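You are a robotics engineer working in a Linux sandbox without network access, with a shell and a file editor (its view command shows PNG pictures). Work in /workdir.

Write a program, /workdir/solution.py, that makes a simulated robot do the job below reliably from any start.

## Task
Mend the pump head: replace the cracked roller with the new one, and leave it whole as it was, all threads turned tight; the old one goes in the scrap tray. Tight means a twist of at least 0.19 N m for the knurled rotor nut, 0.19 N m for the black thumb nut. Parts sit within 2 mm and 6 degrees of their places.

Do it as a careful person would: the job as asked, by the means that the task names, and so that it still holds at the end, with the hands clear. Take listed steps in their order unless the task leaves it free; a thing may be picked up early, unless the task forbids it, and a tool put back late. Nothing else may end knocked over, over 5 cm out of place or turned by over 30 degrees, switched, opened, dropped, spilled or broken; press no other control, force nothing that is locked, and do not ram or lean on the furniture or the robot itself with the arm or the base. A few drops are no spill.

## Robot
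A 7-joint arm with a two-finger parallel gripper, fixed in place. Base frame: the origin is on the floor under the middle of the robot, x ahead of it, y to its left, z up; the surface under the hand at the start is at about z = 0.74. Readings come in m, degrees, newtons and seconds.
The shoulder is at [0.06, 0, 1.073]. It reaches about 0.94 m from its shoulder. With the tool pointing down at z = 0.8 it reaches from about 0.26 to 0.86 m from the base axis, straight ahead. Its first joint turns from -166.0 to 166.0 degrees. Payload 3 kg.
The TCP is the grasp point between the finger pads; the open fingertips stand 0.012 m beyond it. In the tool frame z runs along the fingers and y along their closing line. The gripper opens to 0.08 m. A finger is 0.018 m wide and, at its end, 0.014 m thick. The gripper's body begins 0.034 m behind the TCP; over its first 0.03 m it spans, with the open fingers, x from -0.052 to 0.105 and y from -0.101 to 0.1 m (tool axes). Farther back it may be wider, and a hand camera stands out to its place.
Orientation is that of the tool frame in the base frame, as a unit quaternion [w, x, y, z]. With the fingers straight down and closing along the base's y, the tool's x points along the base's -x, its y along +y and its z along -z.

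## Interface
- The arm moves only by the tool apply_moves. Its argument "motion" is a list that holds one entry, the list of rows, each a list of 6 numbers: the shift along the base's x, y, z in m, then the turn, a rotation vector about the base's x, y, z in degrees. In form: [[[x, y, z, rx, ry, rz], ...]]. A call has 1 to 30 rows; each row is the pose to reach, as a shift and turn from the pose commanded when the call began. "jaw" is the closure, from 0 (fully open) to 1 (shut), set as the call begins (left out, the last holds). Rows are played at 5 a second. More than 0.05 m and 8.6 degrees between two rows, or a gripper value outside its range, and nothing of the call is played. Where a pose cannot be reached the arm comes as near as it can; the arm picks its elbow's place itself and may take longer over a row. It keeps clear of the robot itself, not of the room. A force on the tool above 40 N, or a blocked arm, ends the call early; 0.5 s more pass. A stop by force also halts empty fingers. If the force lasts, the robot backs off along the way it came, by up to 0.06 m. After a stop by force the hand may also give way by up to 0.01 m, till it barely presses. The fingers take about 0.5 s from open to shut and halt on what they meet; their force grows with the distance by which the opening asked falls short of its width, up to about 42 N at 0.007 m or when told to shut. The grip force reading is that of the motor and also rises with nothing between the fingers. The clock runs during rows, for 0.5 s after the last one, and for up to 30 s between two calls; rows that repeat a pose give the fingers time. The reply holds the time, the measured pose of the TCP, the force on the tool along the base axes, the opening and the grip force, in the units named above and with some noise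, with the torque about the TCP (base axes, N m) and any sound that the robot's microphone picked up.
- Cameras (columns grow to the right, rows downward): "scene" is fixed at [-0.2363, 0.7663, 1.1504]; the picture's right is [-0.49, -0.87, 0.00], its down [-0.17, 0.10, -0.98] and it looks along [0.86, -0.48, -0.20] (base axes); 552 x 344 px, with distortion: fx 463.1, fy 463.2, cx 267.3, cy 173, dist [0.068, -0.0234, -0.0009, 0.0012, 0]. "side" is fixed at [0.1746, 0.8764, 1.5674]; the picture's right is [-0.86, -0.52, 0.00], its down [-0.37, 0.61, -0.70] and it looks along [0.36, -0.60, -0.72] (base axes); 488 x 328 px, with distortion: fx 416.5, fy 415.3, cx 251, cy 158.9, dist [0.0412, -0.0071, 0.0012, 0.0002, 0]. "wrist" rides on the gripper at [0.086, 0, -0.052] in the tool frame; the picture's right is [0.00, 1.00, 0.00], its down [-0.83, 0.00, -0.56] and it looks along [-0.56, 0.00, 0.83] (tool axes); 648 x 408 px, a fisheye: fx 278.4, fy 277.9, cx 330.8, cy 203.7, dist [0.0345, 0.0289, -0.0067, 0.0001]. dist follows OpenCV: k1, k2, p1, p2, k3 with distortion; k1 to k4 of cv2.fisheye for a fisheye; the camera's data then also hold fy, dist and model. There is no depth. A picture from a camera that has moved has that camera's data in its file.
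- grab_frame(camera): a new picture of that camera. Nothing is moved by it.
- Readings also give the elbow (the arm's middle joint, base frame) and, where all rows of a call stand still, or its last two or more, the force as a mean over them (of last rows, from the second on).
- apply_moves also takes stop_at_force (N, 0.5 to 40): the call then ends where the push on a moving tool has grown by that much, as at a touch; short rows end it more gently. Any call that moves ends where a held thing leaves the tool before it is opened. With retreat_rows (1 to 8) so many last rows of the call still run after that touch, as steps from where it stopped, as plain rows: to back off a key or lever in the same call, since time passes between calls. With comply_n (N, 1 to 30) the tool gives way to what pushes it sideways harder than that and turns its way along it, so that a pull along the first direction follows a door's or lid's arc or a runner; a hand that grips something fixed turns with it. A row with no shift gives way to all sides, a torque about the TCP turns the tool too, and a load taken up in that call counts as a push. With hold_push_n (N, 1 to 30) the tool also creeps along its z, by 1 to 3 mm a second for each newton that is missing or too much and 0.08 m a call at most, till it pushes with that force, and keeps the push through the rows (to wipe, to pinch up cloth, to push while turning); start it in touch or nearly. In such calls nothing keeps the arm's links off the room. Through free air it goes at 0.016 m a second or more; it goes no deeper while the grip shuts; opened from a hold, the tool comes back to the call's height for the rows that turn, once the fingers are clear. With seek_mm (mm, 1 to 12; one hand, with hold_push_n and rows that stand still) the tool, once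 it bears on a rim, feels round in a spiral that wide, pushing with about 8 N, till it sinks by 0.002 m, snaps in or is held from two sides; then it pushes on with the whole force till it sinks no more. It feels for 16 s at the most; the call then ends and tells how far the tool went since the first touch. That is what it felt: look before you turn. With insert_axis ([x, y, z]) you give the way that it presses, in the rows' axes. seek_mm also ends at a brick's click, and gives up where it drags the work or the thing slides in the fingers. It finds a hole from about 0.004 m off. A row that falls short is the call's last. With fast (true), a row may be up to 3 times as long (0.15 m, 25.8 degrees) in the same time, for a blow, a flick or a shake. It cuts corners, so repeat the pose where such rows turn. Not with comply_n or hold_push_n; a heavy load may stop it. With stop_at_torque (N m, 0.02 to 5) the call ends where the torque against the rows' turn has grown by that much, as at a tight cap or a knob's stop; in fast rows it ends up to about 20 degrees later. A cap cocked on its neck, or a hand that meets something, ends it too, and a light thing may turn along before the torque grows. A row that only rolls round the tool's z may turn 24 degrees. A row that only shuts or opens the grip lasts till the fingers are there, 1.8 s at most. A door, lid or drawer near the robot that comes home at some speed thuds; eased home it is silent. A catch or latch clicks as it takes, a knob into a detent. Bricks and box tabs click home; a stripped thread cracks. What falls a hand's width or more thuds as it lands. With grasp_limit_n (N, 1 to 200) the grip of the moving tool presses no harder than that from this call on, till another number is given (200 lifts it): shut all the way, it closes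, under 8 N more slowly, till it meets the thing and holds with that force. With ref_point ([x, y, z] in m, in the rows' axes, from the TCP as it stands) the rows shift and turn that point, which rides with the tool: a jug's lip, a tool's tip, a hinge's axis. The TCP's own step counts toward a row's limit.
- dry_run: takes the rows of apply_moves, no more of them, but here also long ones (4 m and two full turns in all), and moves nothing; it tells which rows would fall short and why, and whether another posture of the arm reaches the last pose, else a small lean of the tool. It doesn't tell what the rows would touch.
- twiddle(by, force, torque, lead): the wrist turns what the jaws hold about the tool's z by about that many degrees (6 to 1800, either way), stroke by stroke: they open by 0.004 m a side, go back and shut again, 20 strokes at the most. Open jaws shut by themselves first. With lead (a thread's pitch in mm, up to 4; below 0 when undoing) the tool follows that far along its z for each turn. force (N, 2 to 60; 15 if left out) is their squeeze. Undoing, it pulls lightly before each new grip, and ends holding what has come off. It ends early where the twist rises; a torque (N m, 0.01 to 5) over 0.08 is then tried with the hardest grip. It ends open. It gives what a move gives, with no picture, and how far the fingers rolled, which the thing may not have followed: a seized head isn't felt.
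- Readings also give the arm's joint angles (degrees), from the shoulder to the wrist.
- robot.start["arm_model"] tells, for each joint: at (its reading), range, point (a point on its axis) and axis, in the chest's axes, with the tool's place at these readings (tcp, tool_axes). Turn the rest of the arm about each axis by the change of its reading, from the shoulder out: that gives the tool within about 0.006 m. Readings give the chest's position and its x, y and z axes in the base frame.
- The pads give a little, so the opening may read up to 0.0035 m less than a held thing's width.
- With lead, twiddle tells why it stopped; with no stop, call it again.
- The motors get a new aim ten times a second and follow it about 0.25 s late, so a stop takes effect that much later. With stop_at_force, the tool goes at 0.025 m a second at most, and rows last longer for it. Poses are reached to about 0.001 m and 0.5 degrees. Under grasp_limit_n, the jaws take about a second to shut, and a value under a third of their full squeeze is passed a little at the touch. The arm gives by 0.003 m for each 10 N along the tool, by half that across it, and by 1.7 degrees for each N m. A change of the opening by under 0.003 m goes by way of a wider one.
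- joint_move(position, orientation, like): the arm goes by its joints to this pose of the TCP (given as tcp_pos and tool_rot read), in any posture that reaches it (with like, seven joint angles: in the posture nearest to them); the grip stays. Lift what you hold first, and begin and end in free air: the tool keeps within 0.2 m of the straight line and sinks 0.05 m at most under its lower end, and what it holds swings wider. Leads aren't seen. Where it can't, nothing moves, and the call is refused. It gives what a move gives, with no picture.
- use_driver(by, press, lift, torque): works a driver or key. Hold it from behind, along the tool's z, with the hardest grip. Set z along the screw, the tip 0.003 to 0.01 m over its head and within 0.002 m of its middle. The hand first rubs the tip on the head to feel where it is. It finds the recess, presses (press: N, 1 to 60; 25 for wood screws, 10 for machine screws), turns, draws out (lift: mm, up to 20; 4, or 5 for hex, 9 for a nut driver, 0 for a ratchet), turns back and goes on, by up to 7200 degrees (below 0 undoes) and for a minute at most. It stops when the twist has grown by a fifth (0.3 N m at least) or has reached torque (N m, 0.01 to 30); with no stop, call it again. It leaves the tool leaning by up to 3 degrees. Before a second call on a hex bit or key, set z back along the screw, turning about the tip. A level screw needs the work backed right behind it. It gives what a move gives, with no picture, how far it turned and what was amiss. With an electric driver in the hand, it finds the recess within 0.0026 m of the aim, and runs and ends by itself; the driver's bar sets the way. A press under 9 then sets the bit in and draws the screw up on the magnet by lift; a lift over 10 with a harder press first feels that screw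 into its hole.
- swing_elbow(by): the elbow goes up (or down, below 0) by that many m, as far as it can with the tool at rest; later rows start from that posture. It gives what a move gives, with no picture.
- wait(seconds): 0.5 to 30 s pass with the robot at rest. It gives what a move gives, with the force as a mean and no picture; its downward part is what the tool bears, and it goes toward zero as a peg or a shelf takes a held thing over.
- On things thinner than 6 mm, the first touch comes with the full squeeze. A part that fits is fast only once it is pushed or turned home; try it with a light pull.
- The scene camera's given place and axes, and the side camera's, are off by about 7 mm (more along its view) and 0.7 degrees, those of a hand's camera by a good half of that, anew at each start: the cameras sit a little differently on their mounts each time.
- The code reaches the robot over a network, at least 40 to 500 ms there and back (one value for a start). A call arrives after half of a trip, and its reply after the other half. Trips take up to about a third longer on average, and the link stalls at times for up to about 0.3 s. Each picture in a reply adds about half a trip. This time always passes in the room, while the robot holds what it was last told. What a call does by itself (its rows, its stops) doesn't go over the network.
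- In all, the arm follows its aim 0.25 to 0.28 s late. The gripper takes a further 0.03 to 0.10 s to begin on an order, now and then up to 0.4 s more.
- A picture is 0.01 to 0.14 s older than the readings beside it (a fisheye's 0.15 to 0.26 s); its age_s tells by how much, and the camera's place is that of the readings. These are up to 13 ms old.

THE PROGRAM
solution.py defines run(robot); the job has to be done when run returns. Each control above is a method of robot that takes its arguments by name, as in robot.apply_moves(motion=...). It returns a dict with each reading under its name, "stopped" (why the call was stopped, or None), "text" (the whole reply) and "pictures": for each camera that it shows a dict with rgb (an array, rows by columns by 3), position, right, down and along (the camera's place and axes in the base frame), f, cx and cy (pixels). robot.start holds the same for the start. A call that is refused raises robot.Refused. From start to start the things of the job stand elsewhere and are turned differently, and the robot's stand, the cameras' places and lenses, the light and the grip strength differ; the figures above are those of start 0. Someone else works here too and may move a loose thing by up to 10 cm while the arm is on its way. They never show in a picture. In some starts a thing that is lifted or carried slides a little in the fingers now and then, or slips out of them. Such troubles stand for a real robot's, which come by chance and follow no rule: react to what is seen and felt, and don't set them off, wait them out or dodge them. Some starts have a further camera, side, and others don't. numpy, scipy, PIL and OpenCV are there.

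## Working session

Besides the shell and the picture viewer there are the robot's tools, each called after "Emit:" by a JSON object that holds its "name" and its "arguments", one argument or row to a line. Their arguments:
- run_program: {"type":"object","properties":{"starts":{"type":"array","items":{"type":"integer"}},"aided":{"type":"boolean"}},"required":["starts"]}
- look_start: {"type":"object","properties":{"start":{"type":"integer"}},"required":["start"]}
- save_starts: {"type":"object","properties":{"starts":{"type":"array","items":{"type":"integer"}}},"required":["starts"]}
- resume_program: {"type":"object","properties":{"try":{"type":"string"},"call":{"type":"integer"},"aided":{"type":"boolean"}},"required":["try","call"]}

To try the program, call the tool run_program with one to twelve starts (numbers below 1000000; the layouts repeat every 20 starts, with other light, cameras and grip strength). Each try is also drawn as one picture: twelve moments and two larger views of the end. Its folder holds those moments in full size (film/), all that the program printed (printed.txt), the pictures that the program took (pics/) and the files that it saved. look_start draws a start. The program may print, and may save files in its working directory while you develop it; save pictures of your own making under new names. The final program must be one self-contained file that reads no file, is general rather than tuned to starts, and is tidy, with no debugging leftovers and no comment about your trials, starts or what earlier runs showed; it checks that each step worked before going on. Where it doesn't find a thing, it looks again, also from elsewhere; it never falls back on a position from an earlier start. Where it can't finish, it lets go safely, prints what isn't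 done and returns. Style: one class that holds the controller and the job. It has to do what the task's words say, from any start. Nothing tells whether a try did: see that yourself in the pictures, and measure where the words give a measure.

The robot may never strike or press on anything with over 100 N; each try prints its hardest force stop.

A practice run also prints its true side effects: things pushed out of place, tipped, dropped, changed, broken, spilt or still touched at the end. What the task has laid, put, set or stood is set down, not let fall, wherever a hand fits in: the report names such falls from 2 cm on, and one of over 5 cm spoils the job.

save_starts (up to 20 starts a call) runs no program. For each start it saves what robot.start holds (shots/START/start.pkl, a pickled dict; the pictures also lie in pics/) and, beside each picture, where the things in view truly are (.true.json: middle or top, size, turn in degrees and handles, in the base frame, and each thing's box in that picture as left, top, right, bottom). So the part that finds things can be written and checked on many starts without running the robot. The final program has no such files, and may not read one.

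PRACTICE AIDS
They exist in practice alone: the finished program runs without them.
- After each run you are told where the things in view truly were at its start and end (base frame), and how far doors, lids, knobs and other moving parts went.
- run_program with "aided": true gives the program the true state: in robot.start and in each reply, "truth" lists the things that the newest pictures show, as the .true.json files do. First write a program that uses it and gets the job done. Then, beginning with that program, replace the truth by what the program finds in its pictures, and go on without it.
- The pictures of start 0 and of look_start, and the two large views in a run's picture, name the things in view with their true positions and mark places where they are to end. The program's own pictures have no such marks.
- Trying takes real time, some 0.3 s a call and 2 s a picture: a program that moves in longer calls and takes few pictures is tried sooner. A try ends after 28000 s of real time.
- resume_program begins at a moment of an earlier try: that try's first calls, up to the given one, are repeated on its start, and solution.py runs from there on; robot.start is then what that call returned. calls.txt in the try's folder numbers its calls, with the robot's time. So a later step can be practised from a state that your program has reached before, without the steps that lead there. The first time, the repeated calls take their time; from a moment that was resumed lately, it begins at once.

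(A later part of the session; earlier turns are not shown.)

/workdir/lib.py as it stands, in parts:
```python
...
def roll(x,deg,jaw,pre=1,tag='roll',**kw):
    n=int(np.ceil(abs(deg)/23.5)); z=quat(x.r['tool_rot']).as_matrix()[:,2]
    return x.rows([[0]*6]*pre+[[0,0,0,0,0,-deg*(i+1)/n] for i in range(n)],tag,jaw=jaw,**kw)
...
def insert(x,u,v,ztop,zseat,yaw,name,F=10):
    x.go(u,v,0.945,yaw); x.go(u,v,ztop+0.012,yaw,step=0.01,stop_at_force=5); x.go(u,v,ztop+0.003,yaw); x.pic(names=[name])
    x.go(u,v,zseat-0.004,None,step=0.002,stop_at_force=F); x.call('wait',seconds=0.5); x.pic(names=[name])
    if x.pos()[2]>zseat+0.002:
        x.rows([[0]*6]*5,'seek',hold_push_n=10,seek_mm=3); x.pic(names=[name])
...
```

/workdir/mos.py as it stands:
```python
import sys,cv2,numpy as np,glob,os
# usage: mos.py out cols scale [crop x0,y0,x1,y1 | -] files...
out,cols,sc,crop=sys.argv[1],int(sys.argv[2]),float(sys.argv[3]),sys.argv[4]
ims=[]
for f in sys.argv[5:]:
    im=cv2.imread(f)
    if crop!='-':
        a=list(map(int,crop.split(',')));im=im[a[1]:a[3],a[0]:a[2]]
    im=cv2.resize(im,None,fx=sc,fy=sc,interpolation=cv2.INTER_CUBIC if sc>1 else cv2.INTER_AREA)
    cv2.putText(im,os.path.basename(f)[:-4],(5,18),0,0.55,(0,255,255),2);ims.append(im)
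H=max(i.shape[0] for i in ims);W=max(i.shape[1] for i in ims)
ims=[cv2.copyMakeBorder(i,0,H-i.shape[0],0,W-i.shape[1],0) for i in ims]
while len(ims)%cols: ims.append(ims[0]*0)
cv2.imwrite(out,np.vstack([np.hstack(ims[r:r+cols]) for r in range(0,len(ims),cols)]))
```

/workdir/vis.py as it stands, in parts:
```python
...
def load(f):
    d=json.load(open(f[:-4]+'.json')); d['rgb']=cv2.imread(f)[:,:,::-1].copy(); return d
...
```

View /workdir/tmp/a.png

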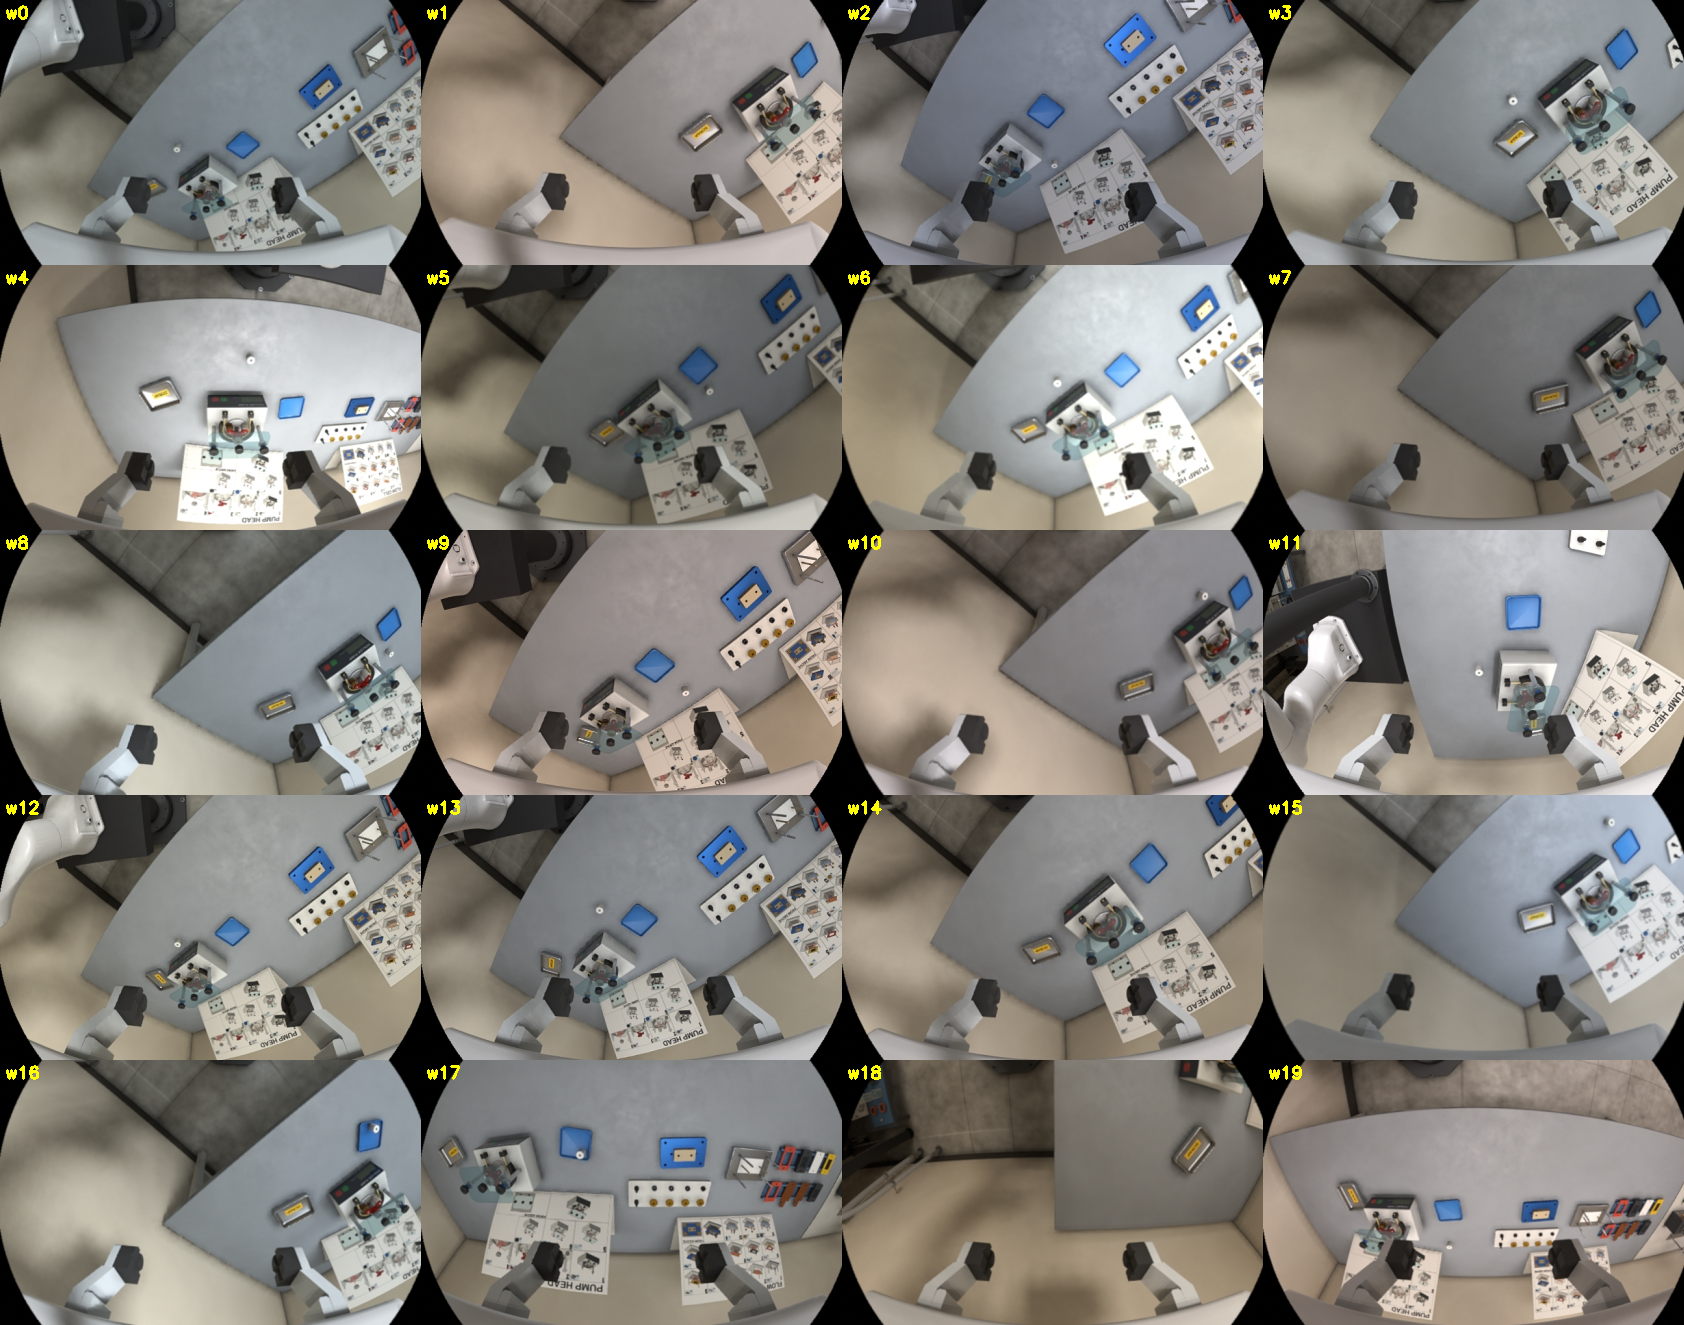

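View /workdir/tmp/b.png

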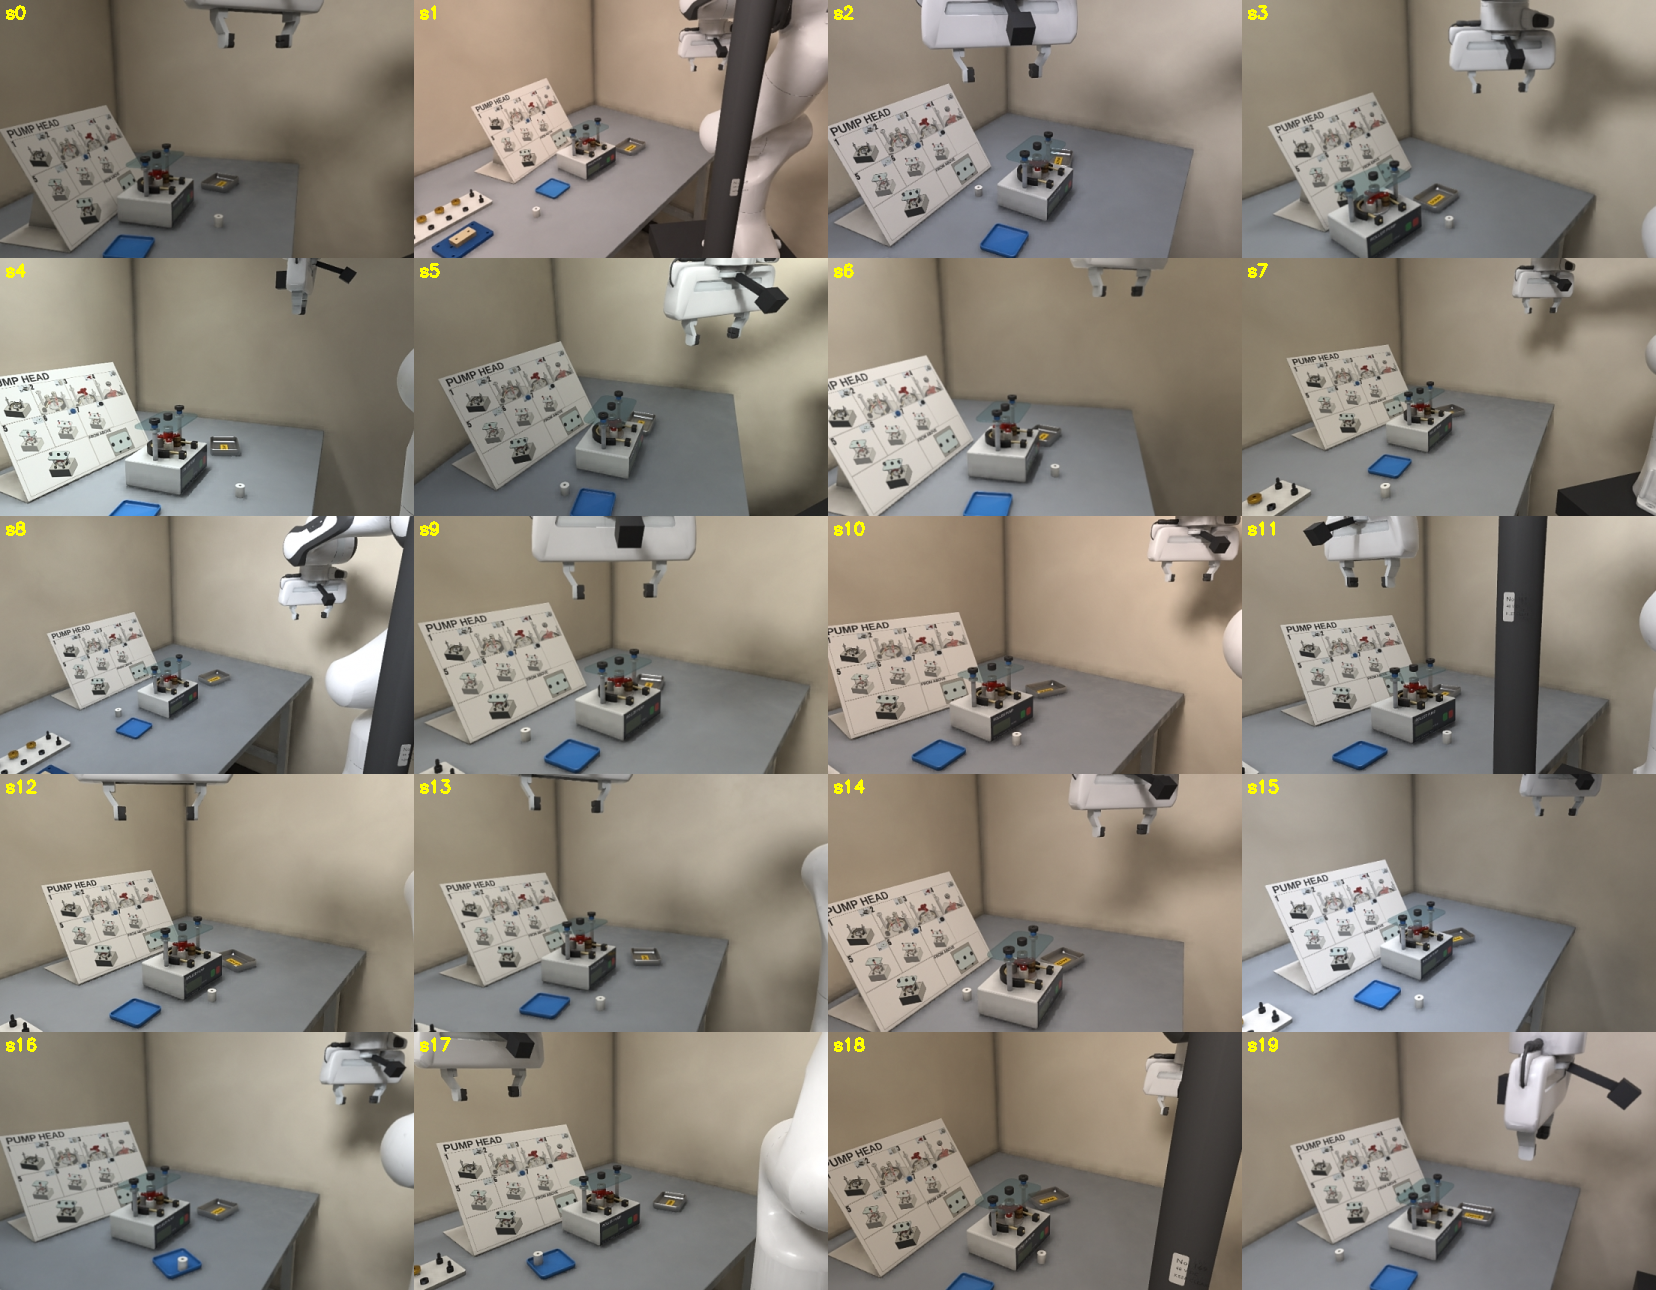

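```bash
cd /workdir; ls runs/002_start3/pics/*.png | head -40; head -30 runs/002_start3/calls.txt | cut -c1-200; python3 mos.py tmp/a.png 2 1.3 - $(ls runs/002_start3/pics/*wrist.png | sed -n '2,7p')
```

```text
runs/002_start3/pics/000_scene.png
runs/002_start3/pics/000_side.png
runs/002_start3/pics/000_wrist.png
runs/002_start3/pics/002_wrist.png
runs/002_start3/pics/005_wrist.png
runs/002_start3/pics/007_wrist.png
runs/002_start3/pics/009_wrist.png
runs/002_start3/pics/012_wrist.png
runs/002_start3/pics/014_wrist.png
runs/002_start3/pics/017_wrist.png
runs/002_start3/pics/019_wrist.png
runs/002_start3/pics/022_wrist.png
runs/002_start3/pics/024_wrist.png
runs/002_start3/pics/027_wrist.png
runs/002_start3/pics/029_wrist.png
runs/002_start3/pics/032_wrist.png
runs/002_start3/pics/033_scene.png
runs/002_start3/pics/034_side.png
1 2.8 s apply_moves
2 3.2 s grab_frame
3 5.3 s apply_moves
4 5.7 s grab_frame
5 7.5 s apply_moves
6 7.9 s grab_frame
7 9.7 s apply_moves
8 10.1 s grab_frame
9 12.0 s apply_moves
10 12.4 s grab_frame
11 14.4 s apply_moves
12 14.8 s grab_frame
13 17.3 s apply_moves
14 17.7 s grab_frame
15 20.3 s apply_moves
16 20.7 s grab_frame
17 25.4 s apply_moves
18 25.9 s grab_frame
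19 28.4 s apply_moves
20 28.8 s grab_frame
21 32.6 s apply_moves
22 33.0 s grab_frame
23 35.3 s apply_moves
24 35.7 s grab_frame
25 37.9 s apply_moves
26 38.3 s grab_frame
27 38.9 s grab_frame
28 39.6 s grab_frame
```

View /workdir/tmp/a.png

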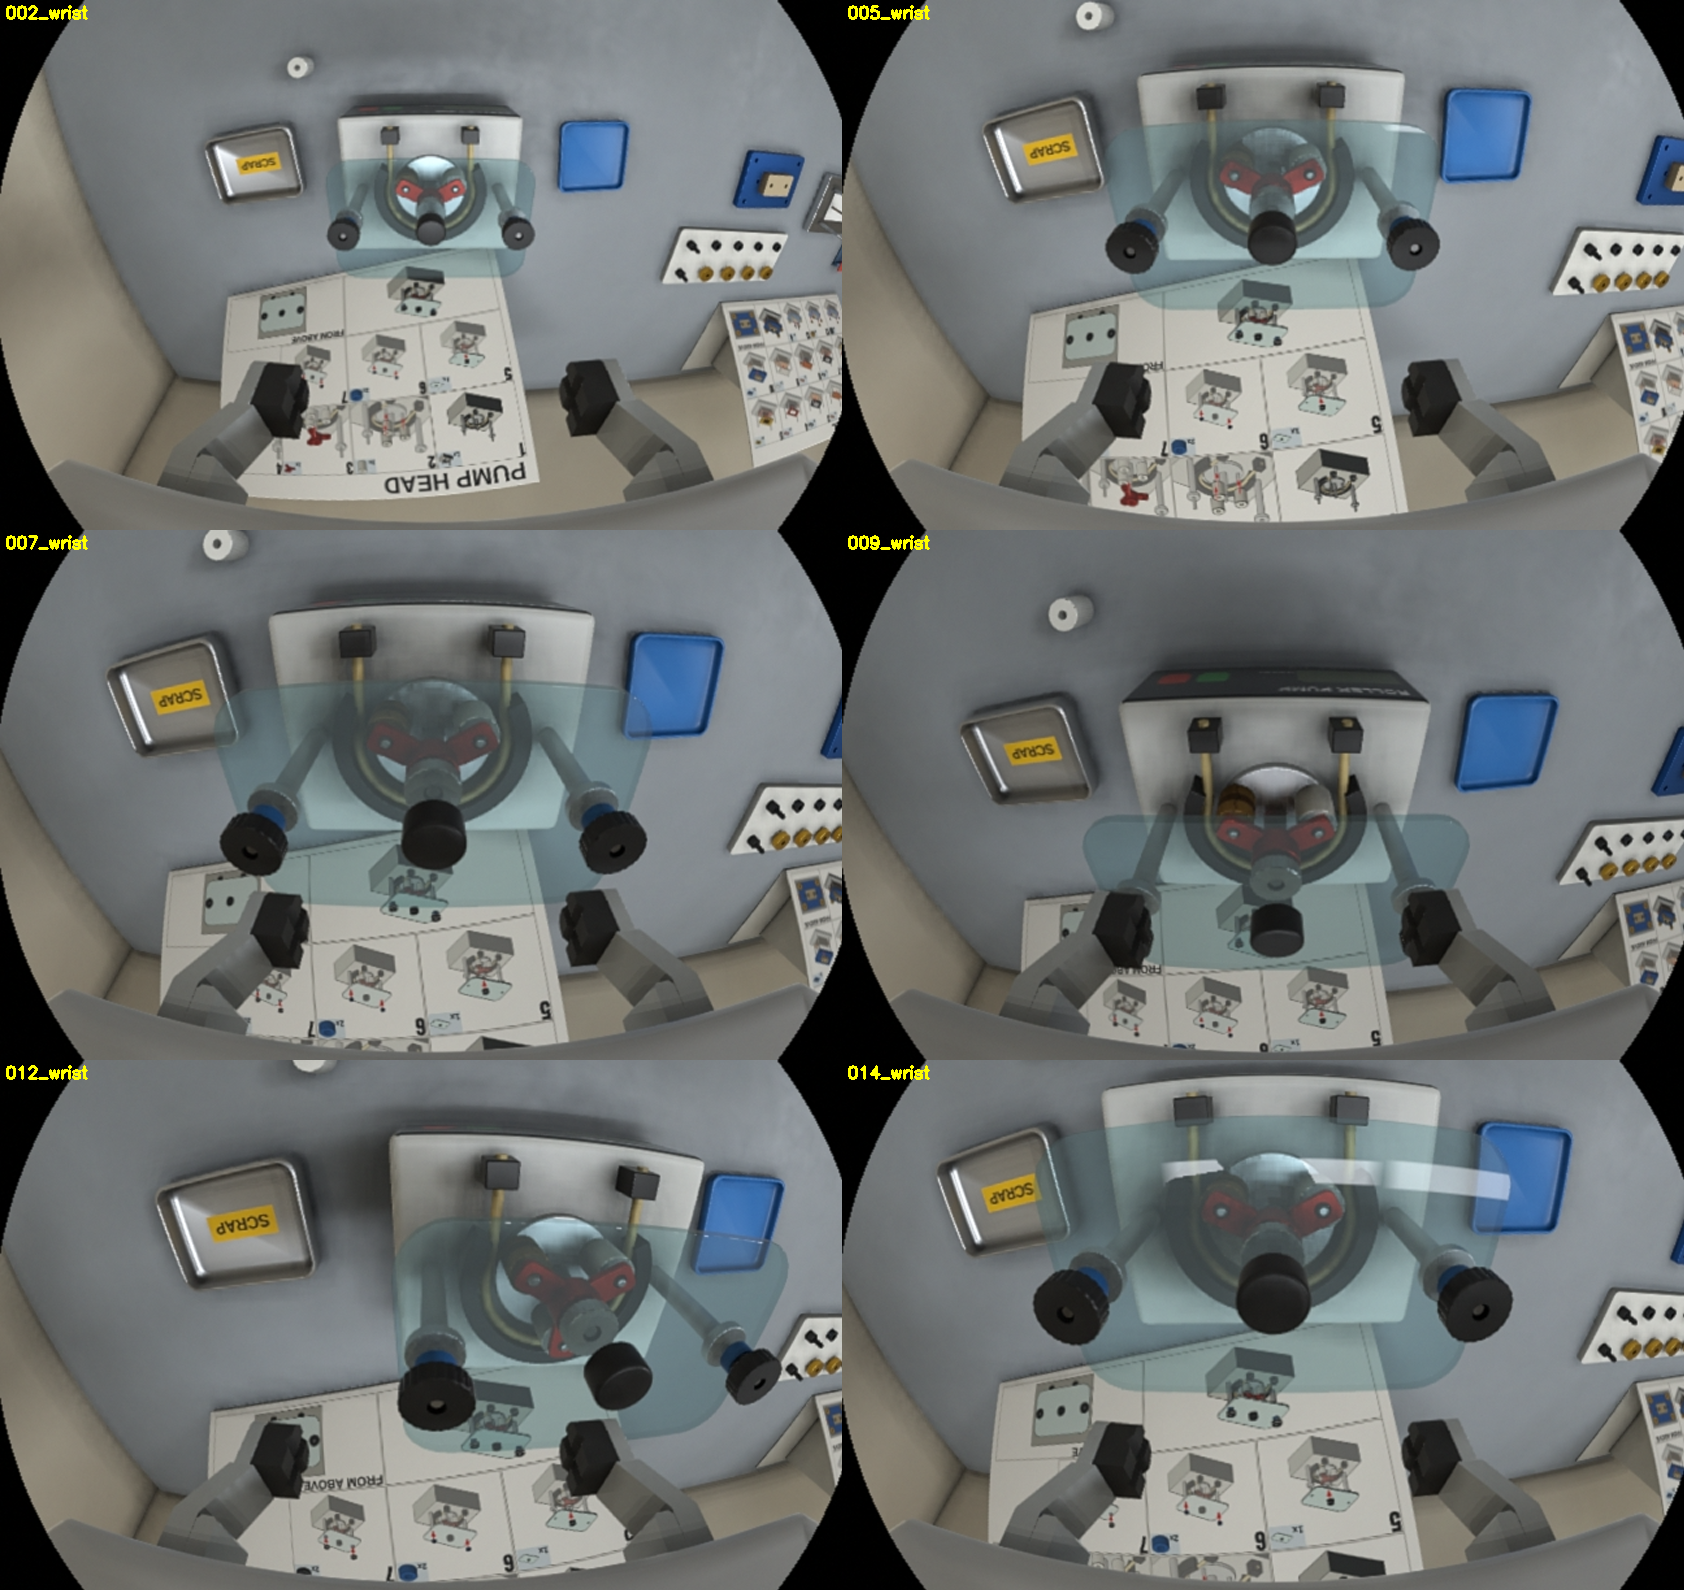

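```bash
cd /workdir; cat solution.py; cat runs/008_start3/printed.txt | cut -c1-200 | head -120; python3 -c "
import pickle;d=pickle.load(open('shots/3/start.pkl','rb'));print(d.keys());print(d['arm_model']);print({k:v for k,v in d.items() if k not in('pictures','arm_model','text')});print({k:(v if k!='rgb' else v.shape) for k,v in d['pictures']['wrist'].items()})"
```

```text
import sys,time,pickle; sys.path.insert(0,'/workdir')
from lib import *
def run(robot):
    x=setup(robot); rng=np.random.default_rng(1)
    p0=np.array(x.r['tcp_pos']); tgt=x.W(0,-0.05,1.0); d=tgt-p0
    x.rows([np.r_[d*(i+1)/20,0,0,0] for i in range(20)]); cmd=tgt.copy(); log=[]
    def mv(d,n=1,hold=0,rv=(0,0,0),**kw):
        nonlocal cmd
        d=np.array(d,float); x.rows([np.r_[d,rv]*(i+1)/n for i in range(n)]+[np.r_[d,rv]]*hold,**kw); cmd=cmd+d
        print(np.round(d*1000,2),n,hold,rv if any(rv) else '','err',np.round((x.r['tcp_pos']-cmd)*1000,2),np.round((quat(x.r['tool_rot'])*down(180).inv()).as_rotvec(degrees=True),2))
    mv([0,0,0])
    for i in range(10): mv([0.0002,0,0])
    for i in range(6): mv([-0.0003,0.0003,0])
    for i in range(8): mv(rng.normal(0,0.003,3))
    for i in range(6): mv(rng.normal(0,0.02,3),3,2)
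    for i in range(4): mv([0,0,-0.004],2,stop_at_force=4)
    for i in range(7): mv([0,0,0],rv=(0,0,0.15))
    for i in range(4): mv([0,0,0],rv=(0.15,0,0))
[0. 0. 0.] 1 0  err [ 0.78 -0.32 -0.2 ] [0. 0. 0.]
[0.2 0.  0. ] 1 0  err [ 0.58 -0.32 -0.2 ] [0. 0. 0.]
[0.2 0.  0. ] 1 0  err [ 0.48 -0.32 -0.2 ] [0. 0. 0.]
[0.2 0.  0. ] 1 0  err [ 0.28 -0.32 -0.2 ] [0. 0. 0.]
[0.2 0.  0. ] 1 0  err [-0.02 -0.32 -0.2 ] [0. 0. 0.]
[0.2 0.  0. ] 1 0  err [-0.12 -0.32 -0.2 ] [0. 0. 0.]
[0.2 0.  0. ] 1 0  err [ 0.38 -0.42  0.1 ] [0. 0. 0.]
[0.2 0.  0. ] 1 0  err [ 0.18 -0.42  0.  ] [0. 0. 0.]
[0.2 0.  0. ] 1 0  err [-0.02 -0.42  0.  ] [0. 0. 0.]
[0.2 0.  0. ] 1 0  err [-0.22 -0.42  0.  ] [0. 0. 0.]
[0.2 0.  0. ] 1 0  err [-0.42 -0.42  0.  ] [0. 0. 0.]
[-0.3  0.3  0. ] 1 0  err [ 0.18  0.38 -0.1 ] [0. 0. 0.]
[-0.3  0.3  0. ] 1 0  err [ 0.48  0.08 -0.2 ] [0. 0. 0.]
[-0.3  0.3  0. ] 1 0  err [-0.42 -0.22 -0.2 ] [0. 0. 0.]
[-0.3  0.3  0. ] 1 0  err [-0.02 -0.52 -0.2 ] [0. 0. 0.]
[-0.3  0.3  0. ] 1 0  err [0.28 0.08 0.1 ] [0. 0. 0.]
[-0.3  0.3  0. ] 1 0  err [ 0.58 -0.32  0.1 ] [0. 0. 0.]
[1.04 2.46 0.99] 1 0  err [ 0.05 -0.19  0.11] [0. 0. 0.]
[-3.91  2.72  1.34] 1 0  err [ 0.06 -0.5  -0.13] [0. 0. 0.]
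[-1.61  1.74  1.09] 1 0  err [ 0.27  0.45 -0.02] [0. 0. 0.]
[0.88 0.09 1.64] 1 0  err [ 0.48  0.27 -0.46] [0. 0. 0.]
[-2.21 -0.49 -1.45] 1 0  err [ 0.19 -0.14 -0.22] [0. 0. 0.]
[ 1.8   0.12 -0.88] 1 0  err [ 0.4  -0.56 -0.44] [0. 0. 0.]
[-2.35 -0.77  0.02] 1 0  err [ 0.44  0.31 -0.76] [0. 0. 0.]
[-0.83  3.88  3.02] 1 0  err [ 0.17 -0.27 -0.19] [0. 0. 0.]
[-54.22 -37.78  -3.5 ] 3 2  err [-0.31  0.21 -0.19] [0. 0. 0.]
[-8.44  4.27  4.35] 3 2  err [ 0.74 -0.07 -1.14] [0. 0. 0.]
[ 42.36 -22.24  -7.55] 3 2  err [ 0.48 -0.02 -0.08] [0. 0. 0.]
[40.86 12.93 13.26] 3 2  err [ 1.02 -0.96  0.05] [0. 0. 0.]
[-10.28 -32.96   3.35] 3 2  err [ 0.4  -0.1  -0.09] [0. 0. 0.]
[  2.18 -24.55 -13.66] 3 2  err [ 0.22 -0.25 -0.53] [0. 0. 0.]
[ 0.  0. -4.] 2 0  err [ 0.32  0.05 -0.23] [0. 0. 0.]
[ 0.  0. -4.] 2 0  err [ 0.22 -0.15 -1.23] [0. 0. 0.]
[ 0.  0. -4.] 2 0  err [ 0.42  0.15 -0.33] [0. 0. 0.]
[ 0.  0. -4.] 2 0  err [ 0.22  0.15 -0.13] [0. 0. 0.]
[0. 0. 0.] 1 0 (0, 0, 0.15) err [ 0.22  0.15 -0.13] [0. 0. 0.]
[0. 0. 0.] 1 0 (0, 0, 0.15) err [ 0.22  0.15 -0.13] [0. 0. 0.]
[0. 0. 0.] 1 0 (0, 0, 0.15) err [ 0.22  0.15 -0.13] [0.   0.   0.46]
[0. 0. 0.] 1 0 (0, 0, 0.15) err [ 0.22  0.15 -0.13] [0.   0.   0.46]
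[0. 0. 0.] 1 0 (0, 0, 0.15) err [ 0.22  0.15 -0.13] [0.   0.   0.46]
[0. 0. 0.] 1 0 (0, 0, 0.15) err [ 0.22  0.15 -0.13] [0.   0.   1.03]
[0. 0. 0.] 1 0 (0, 0, 0.15) err [ 0.22  0.15 -0.13] [0.   0.   1.03]
[0. 0. 0.] 1 0 (0.15, 0, 0) err [ 0.22  0.15 -0.13] [0.   0.   1.03]
[0. 0. 0.] 1 0 (0.15, 0, 0) err [ 0.22  0.15 -0.13] [0.   0.   1.03]
[0. 0. 0.] 1 0 (0.15, 0, 0) err [ 0.02 -0.25 -0.33] [ 0.46 -0.    1.03]
[0. 0. 0.] 1 0 (0.15, 0, 0) err [ 0.12 -0.15 -0.23] [ 0.46 -0.11  1.03]
dict_keys(['stopped', 'text', 'time_s', 'tcp_pos', 'tool_rot', 'ft_force', 'moment', 'grip_width', 'grasp_force', 'joint angles', 'elbow', 'chest position', 'chest axes', 'pictures', 'arm_model'])
{'at': [22.0, -23.86, 1.32, 133.71, 0.57, 70.14, 23.0], 'range': [[-164.0, 164.0], [-99.0, 99.0], [-164.0, 164.0], [6.0, 174.0], [-164.0, 164.0], [-33.0, 179.0], [-209.0, 119.0]], 'point': [[0.06, 0.0, 0.0], [0.06, 0.0, 0.0], [-0.0585, -0.0479, 0.289], [0.0107, -0.0179, 0.3224], [0.3686, 0.135, 0.2695], [0.3686, 0.135, 0.2695], [0.4496, 0.1694, 0.1625]], 'axis': [[0.0, 0.0, 1.0], [-0.3746, 0.9272, 0.0], [-0.375, -0.1515, 0.9146], [-0.394, 0.9191, -0.0093], [0.8657, 0.3677, -0.3397], [-0.3909, 0.9204, 0.0], [0.0001, 0.0, -1.0]], 'slides': [False, False, False, False, False, False, False], 'tcp': [0.4496, 0.1694, 0.0625], 'tool_axes': [[-1.0, -0.0002, -0.0001], [-0.0002, 1.0, 0.0], [0.0001, 0.0, -1.0]]}
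{'stopped': None, 'time_s': 0.0, 'tcp_pos': [0.4495, 0.1694, 1.1355], 'tool_rot': [0.0, 0.0, 1.0, 0.0], 'ft_force': [0.4, 0.7, -0.4], 'moment': [0.0, -0.04, -0.04], 'grip_width': 0.0801, 'grasp_force': 0.1, 'joint angles': [22.0, -23.9, 1.3, 133.7, 0.6, 70.1, 23.0], 'elbow': [0.0118, -0.0216, 1.3954], 'chest position': [0.0, -0.0, 1.0727], 'chest axes': [[1.0, 0.0, 0.0], [0.0, 1.0, 0.0], [0.0, 0.0, 1.0]]}
{'position': array([0.3633, 0.1693, 1.1876]), 'right': array([-1.3e-03,  1.0e+00,  7.0e-04]), 'down': array([8.265e-01, 7.000e-04, 5.630e-01]), 'along': array([ 0.563 ,  0.0014, -0.8265]), 'f': 278.4, 'cx': 330.8, 'cy': 203.7, 'fy': 277.9, 'dist': array([ 0.0345,  0.0289, -0.0067,  0.0001]), 'model': 'fisheye', 'age_s': 0.168, 'rgb': (408, 648, 3)}
```

```bash
cd /workdir; mkdir -p old; cp solution.py old/exp008.py; cat > base0.py <<'EOF'
import numpy as np
from scipy.spatial.transform import Rotation
np.set_printoptions(precision=2,suppress=True,linewidth=160)
class Base:
    def __init__(self, robot):
        self.robot = robot
        self.read(robot.start)
        self.aim, self.aim_rot = self.tcp, self.rot
    def read(self, reply):
        self.reply = reply
        self.tcp = 1000 * np.array(reply["tcp_pos"], float)
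        self.rot = Rotation.from_quat(np.roll(reply["tool_rot"], -1))
    @staticmethod
    def place(pose, points):
        return Rotation.from_euler("z", pose[3], degrees=True).apply(np.array(points, float)) + pose[:3]
    @staticmethod
    def attitude(yaw, tilt=(0, 0, 0)):
        return Rotation.from_rotvec(tilt, degrees=True) * Rotation.from_euler("xz", [180, yaw], degrees=True)
    def play(self, rows, **options):
        rows = np.array(rows, float)
        self.read(self.robot.apply_moves(motion=[(rows * [1e-3, 1e-3, 1e-3, 1, 1, 1]).tolist()], **options))
        lag = Rotation.from_rotvec(rows[-1, 3:], degrees=True) * self.aim_rot * self.rot.inv()
        self.aim = self.tcp + np.clip(self.aim + rows[-1, :3] - self.tcp, -0.6, 0.6)
        self.aim_rot = Rotation.from_rotvec(np.clip(lag.as_rotvec(degrees=True), -0.3, 0.3), degrees=True) * self.rot
        return self.reply["stopped"]
    def split(self, rot):
        axis = rot.apply([0, 0, 1])
        tilt = np.cross([0, 0, -1], axis)
        tilt = tilt * np.degrees(np.arccos(np.clip(-axis[2], -1, 1))) / max(np.linalg.norm(tilt), 1e-9)
        side = (Rotation.from_rotvec(-tilt, degrees=True) * rot).apply([1, 0, 0])
        return np.degrees(np.arctan2(side[1], side[0])), tilt
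    @staticmethod
    def nearest(angle, to, period=360):
        return to + (angle - to + period / 2) % period - period / 2
    @staticmethod
    def bearing(p):
        return np.degrees(np.arctan2(p[1], p[0] - 60))
    def go(self, point, rot=None, step=35, **options):
        start = self.aim
        yaw0, tilt0 = self.split(self.aim_rot)
        yaw0 = self.nearest(yaw0, self.bearing(start) + 180 - self.reply["joint angles"][6])
        yaw1, tilt1 = yaw0, tilt0
        if rot is not None:
            yaw1, tilt1 = self.split(rot)
            yaw1 = self.nearest(yaw1, self.bearing(point) + 225)
        count = int(max(np.linalg.norm(point - start) / step, np.hypot(yaw1 - yaw0, np.linalg.norm(tilt1 - tilt0)) / 8)) + 1
        shares = np.r_[np.arange(1, count + 1) / count, 1]
        for part in np.array_split(shares, len(shares) // 21 + 1):
            rows = [np.r_[start + s * (point - start) - self.aim,
                          (self.attitude(yaw0 + s * (yaw1 - yaw0), tilt0 + s * (tilt1 - tilt0)) * self.aim_rot.inv()).as_rotvec(degrees=True)] for s in part]
            stop = self.play(rows, **options)
            if stop: return stop
EOF
cat > solution.py <<'EOF'
import sys,json; sys.path.insert(0,'/workdir')
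from base0 import *
def run(robot):
    j=Base(robot)
    c=[t for t in robot.start['truth'] if t['name']=='pump cover'][0]
    P=np.r_[np.array(c['centre'][:2])*1000,740,c['yaw']]
    b=np.round(Rotation.from_euler('z',-P[3],degrees=True).apply(-P[:3]),-1); P[:2]=-Rotation.from_euler('z',P[3],degrees=True).apply(b)[:2]
    def at(u,v,h,yaw=-90,side=0,**kw):
        R=j.attitude(P[3]+yaw)*Rotation.from_euler('x',side,degrees=True); p=j.place(P,[u,v,h]); s=j.go(p,R,**kw)
        e=np.linalg.norm(j.tcp-p)
        if s or e>2: print(u,v,h,yaw,side,s,j.tcp-p,j.reply['joint angles'])
        robot.grab_frame(camera='wrist')
    def view(yaw,side,dist,off=8):
        R=j.attitude(yaw)*Rotation.from_euler('x',side,degrees=True); a=np.radians(34-off)
        eye=np.array([0,0,160.])-R.apply([-np.sin(a),0,np.cos(a)])*dist; p=eye-R.apply([86,0,-52]); at(*p,yaw,side)
    at(0,-20,330,jaw=0.55); at(-200,-20,330); at(0,-240,330); at(0,-200,205); at(180,-20,330)
    view(-90,0,130,20); view(-90,20,150); view(-90,-20,150); view(-160,0,140,15); view(-20,0,140,15); view(-90,0,150,0); at(0,0,215)
    errs=[]
    for k in range(4):
        t=j.place(P,[20*k-30.3,7.7*k,205]); j.go(t); n=0; e0=(t-j.tcp)[:2]
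        while abs(t-j.tcp)[:2].max()>0.3 and n<8:
            d=np.r_[(t-j.tcp)[:2]*0.7,0,0,0,0]; a=2.4*n; s=np.r_[2.5*np.cos(a),2.5*np.sin(a),0,0,0,0]; j.play([d+s,d,d]); n+=1
        errs.append(n)
    print('align',errs)
EOF
```

```text
(no output)
```

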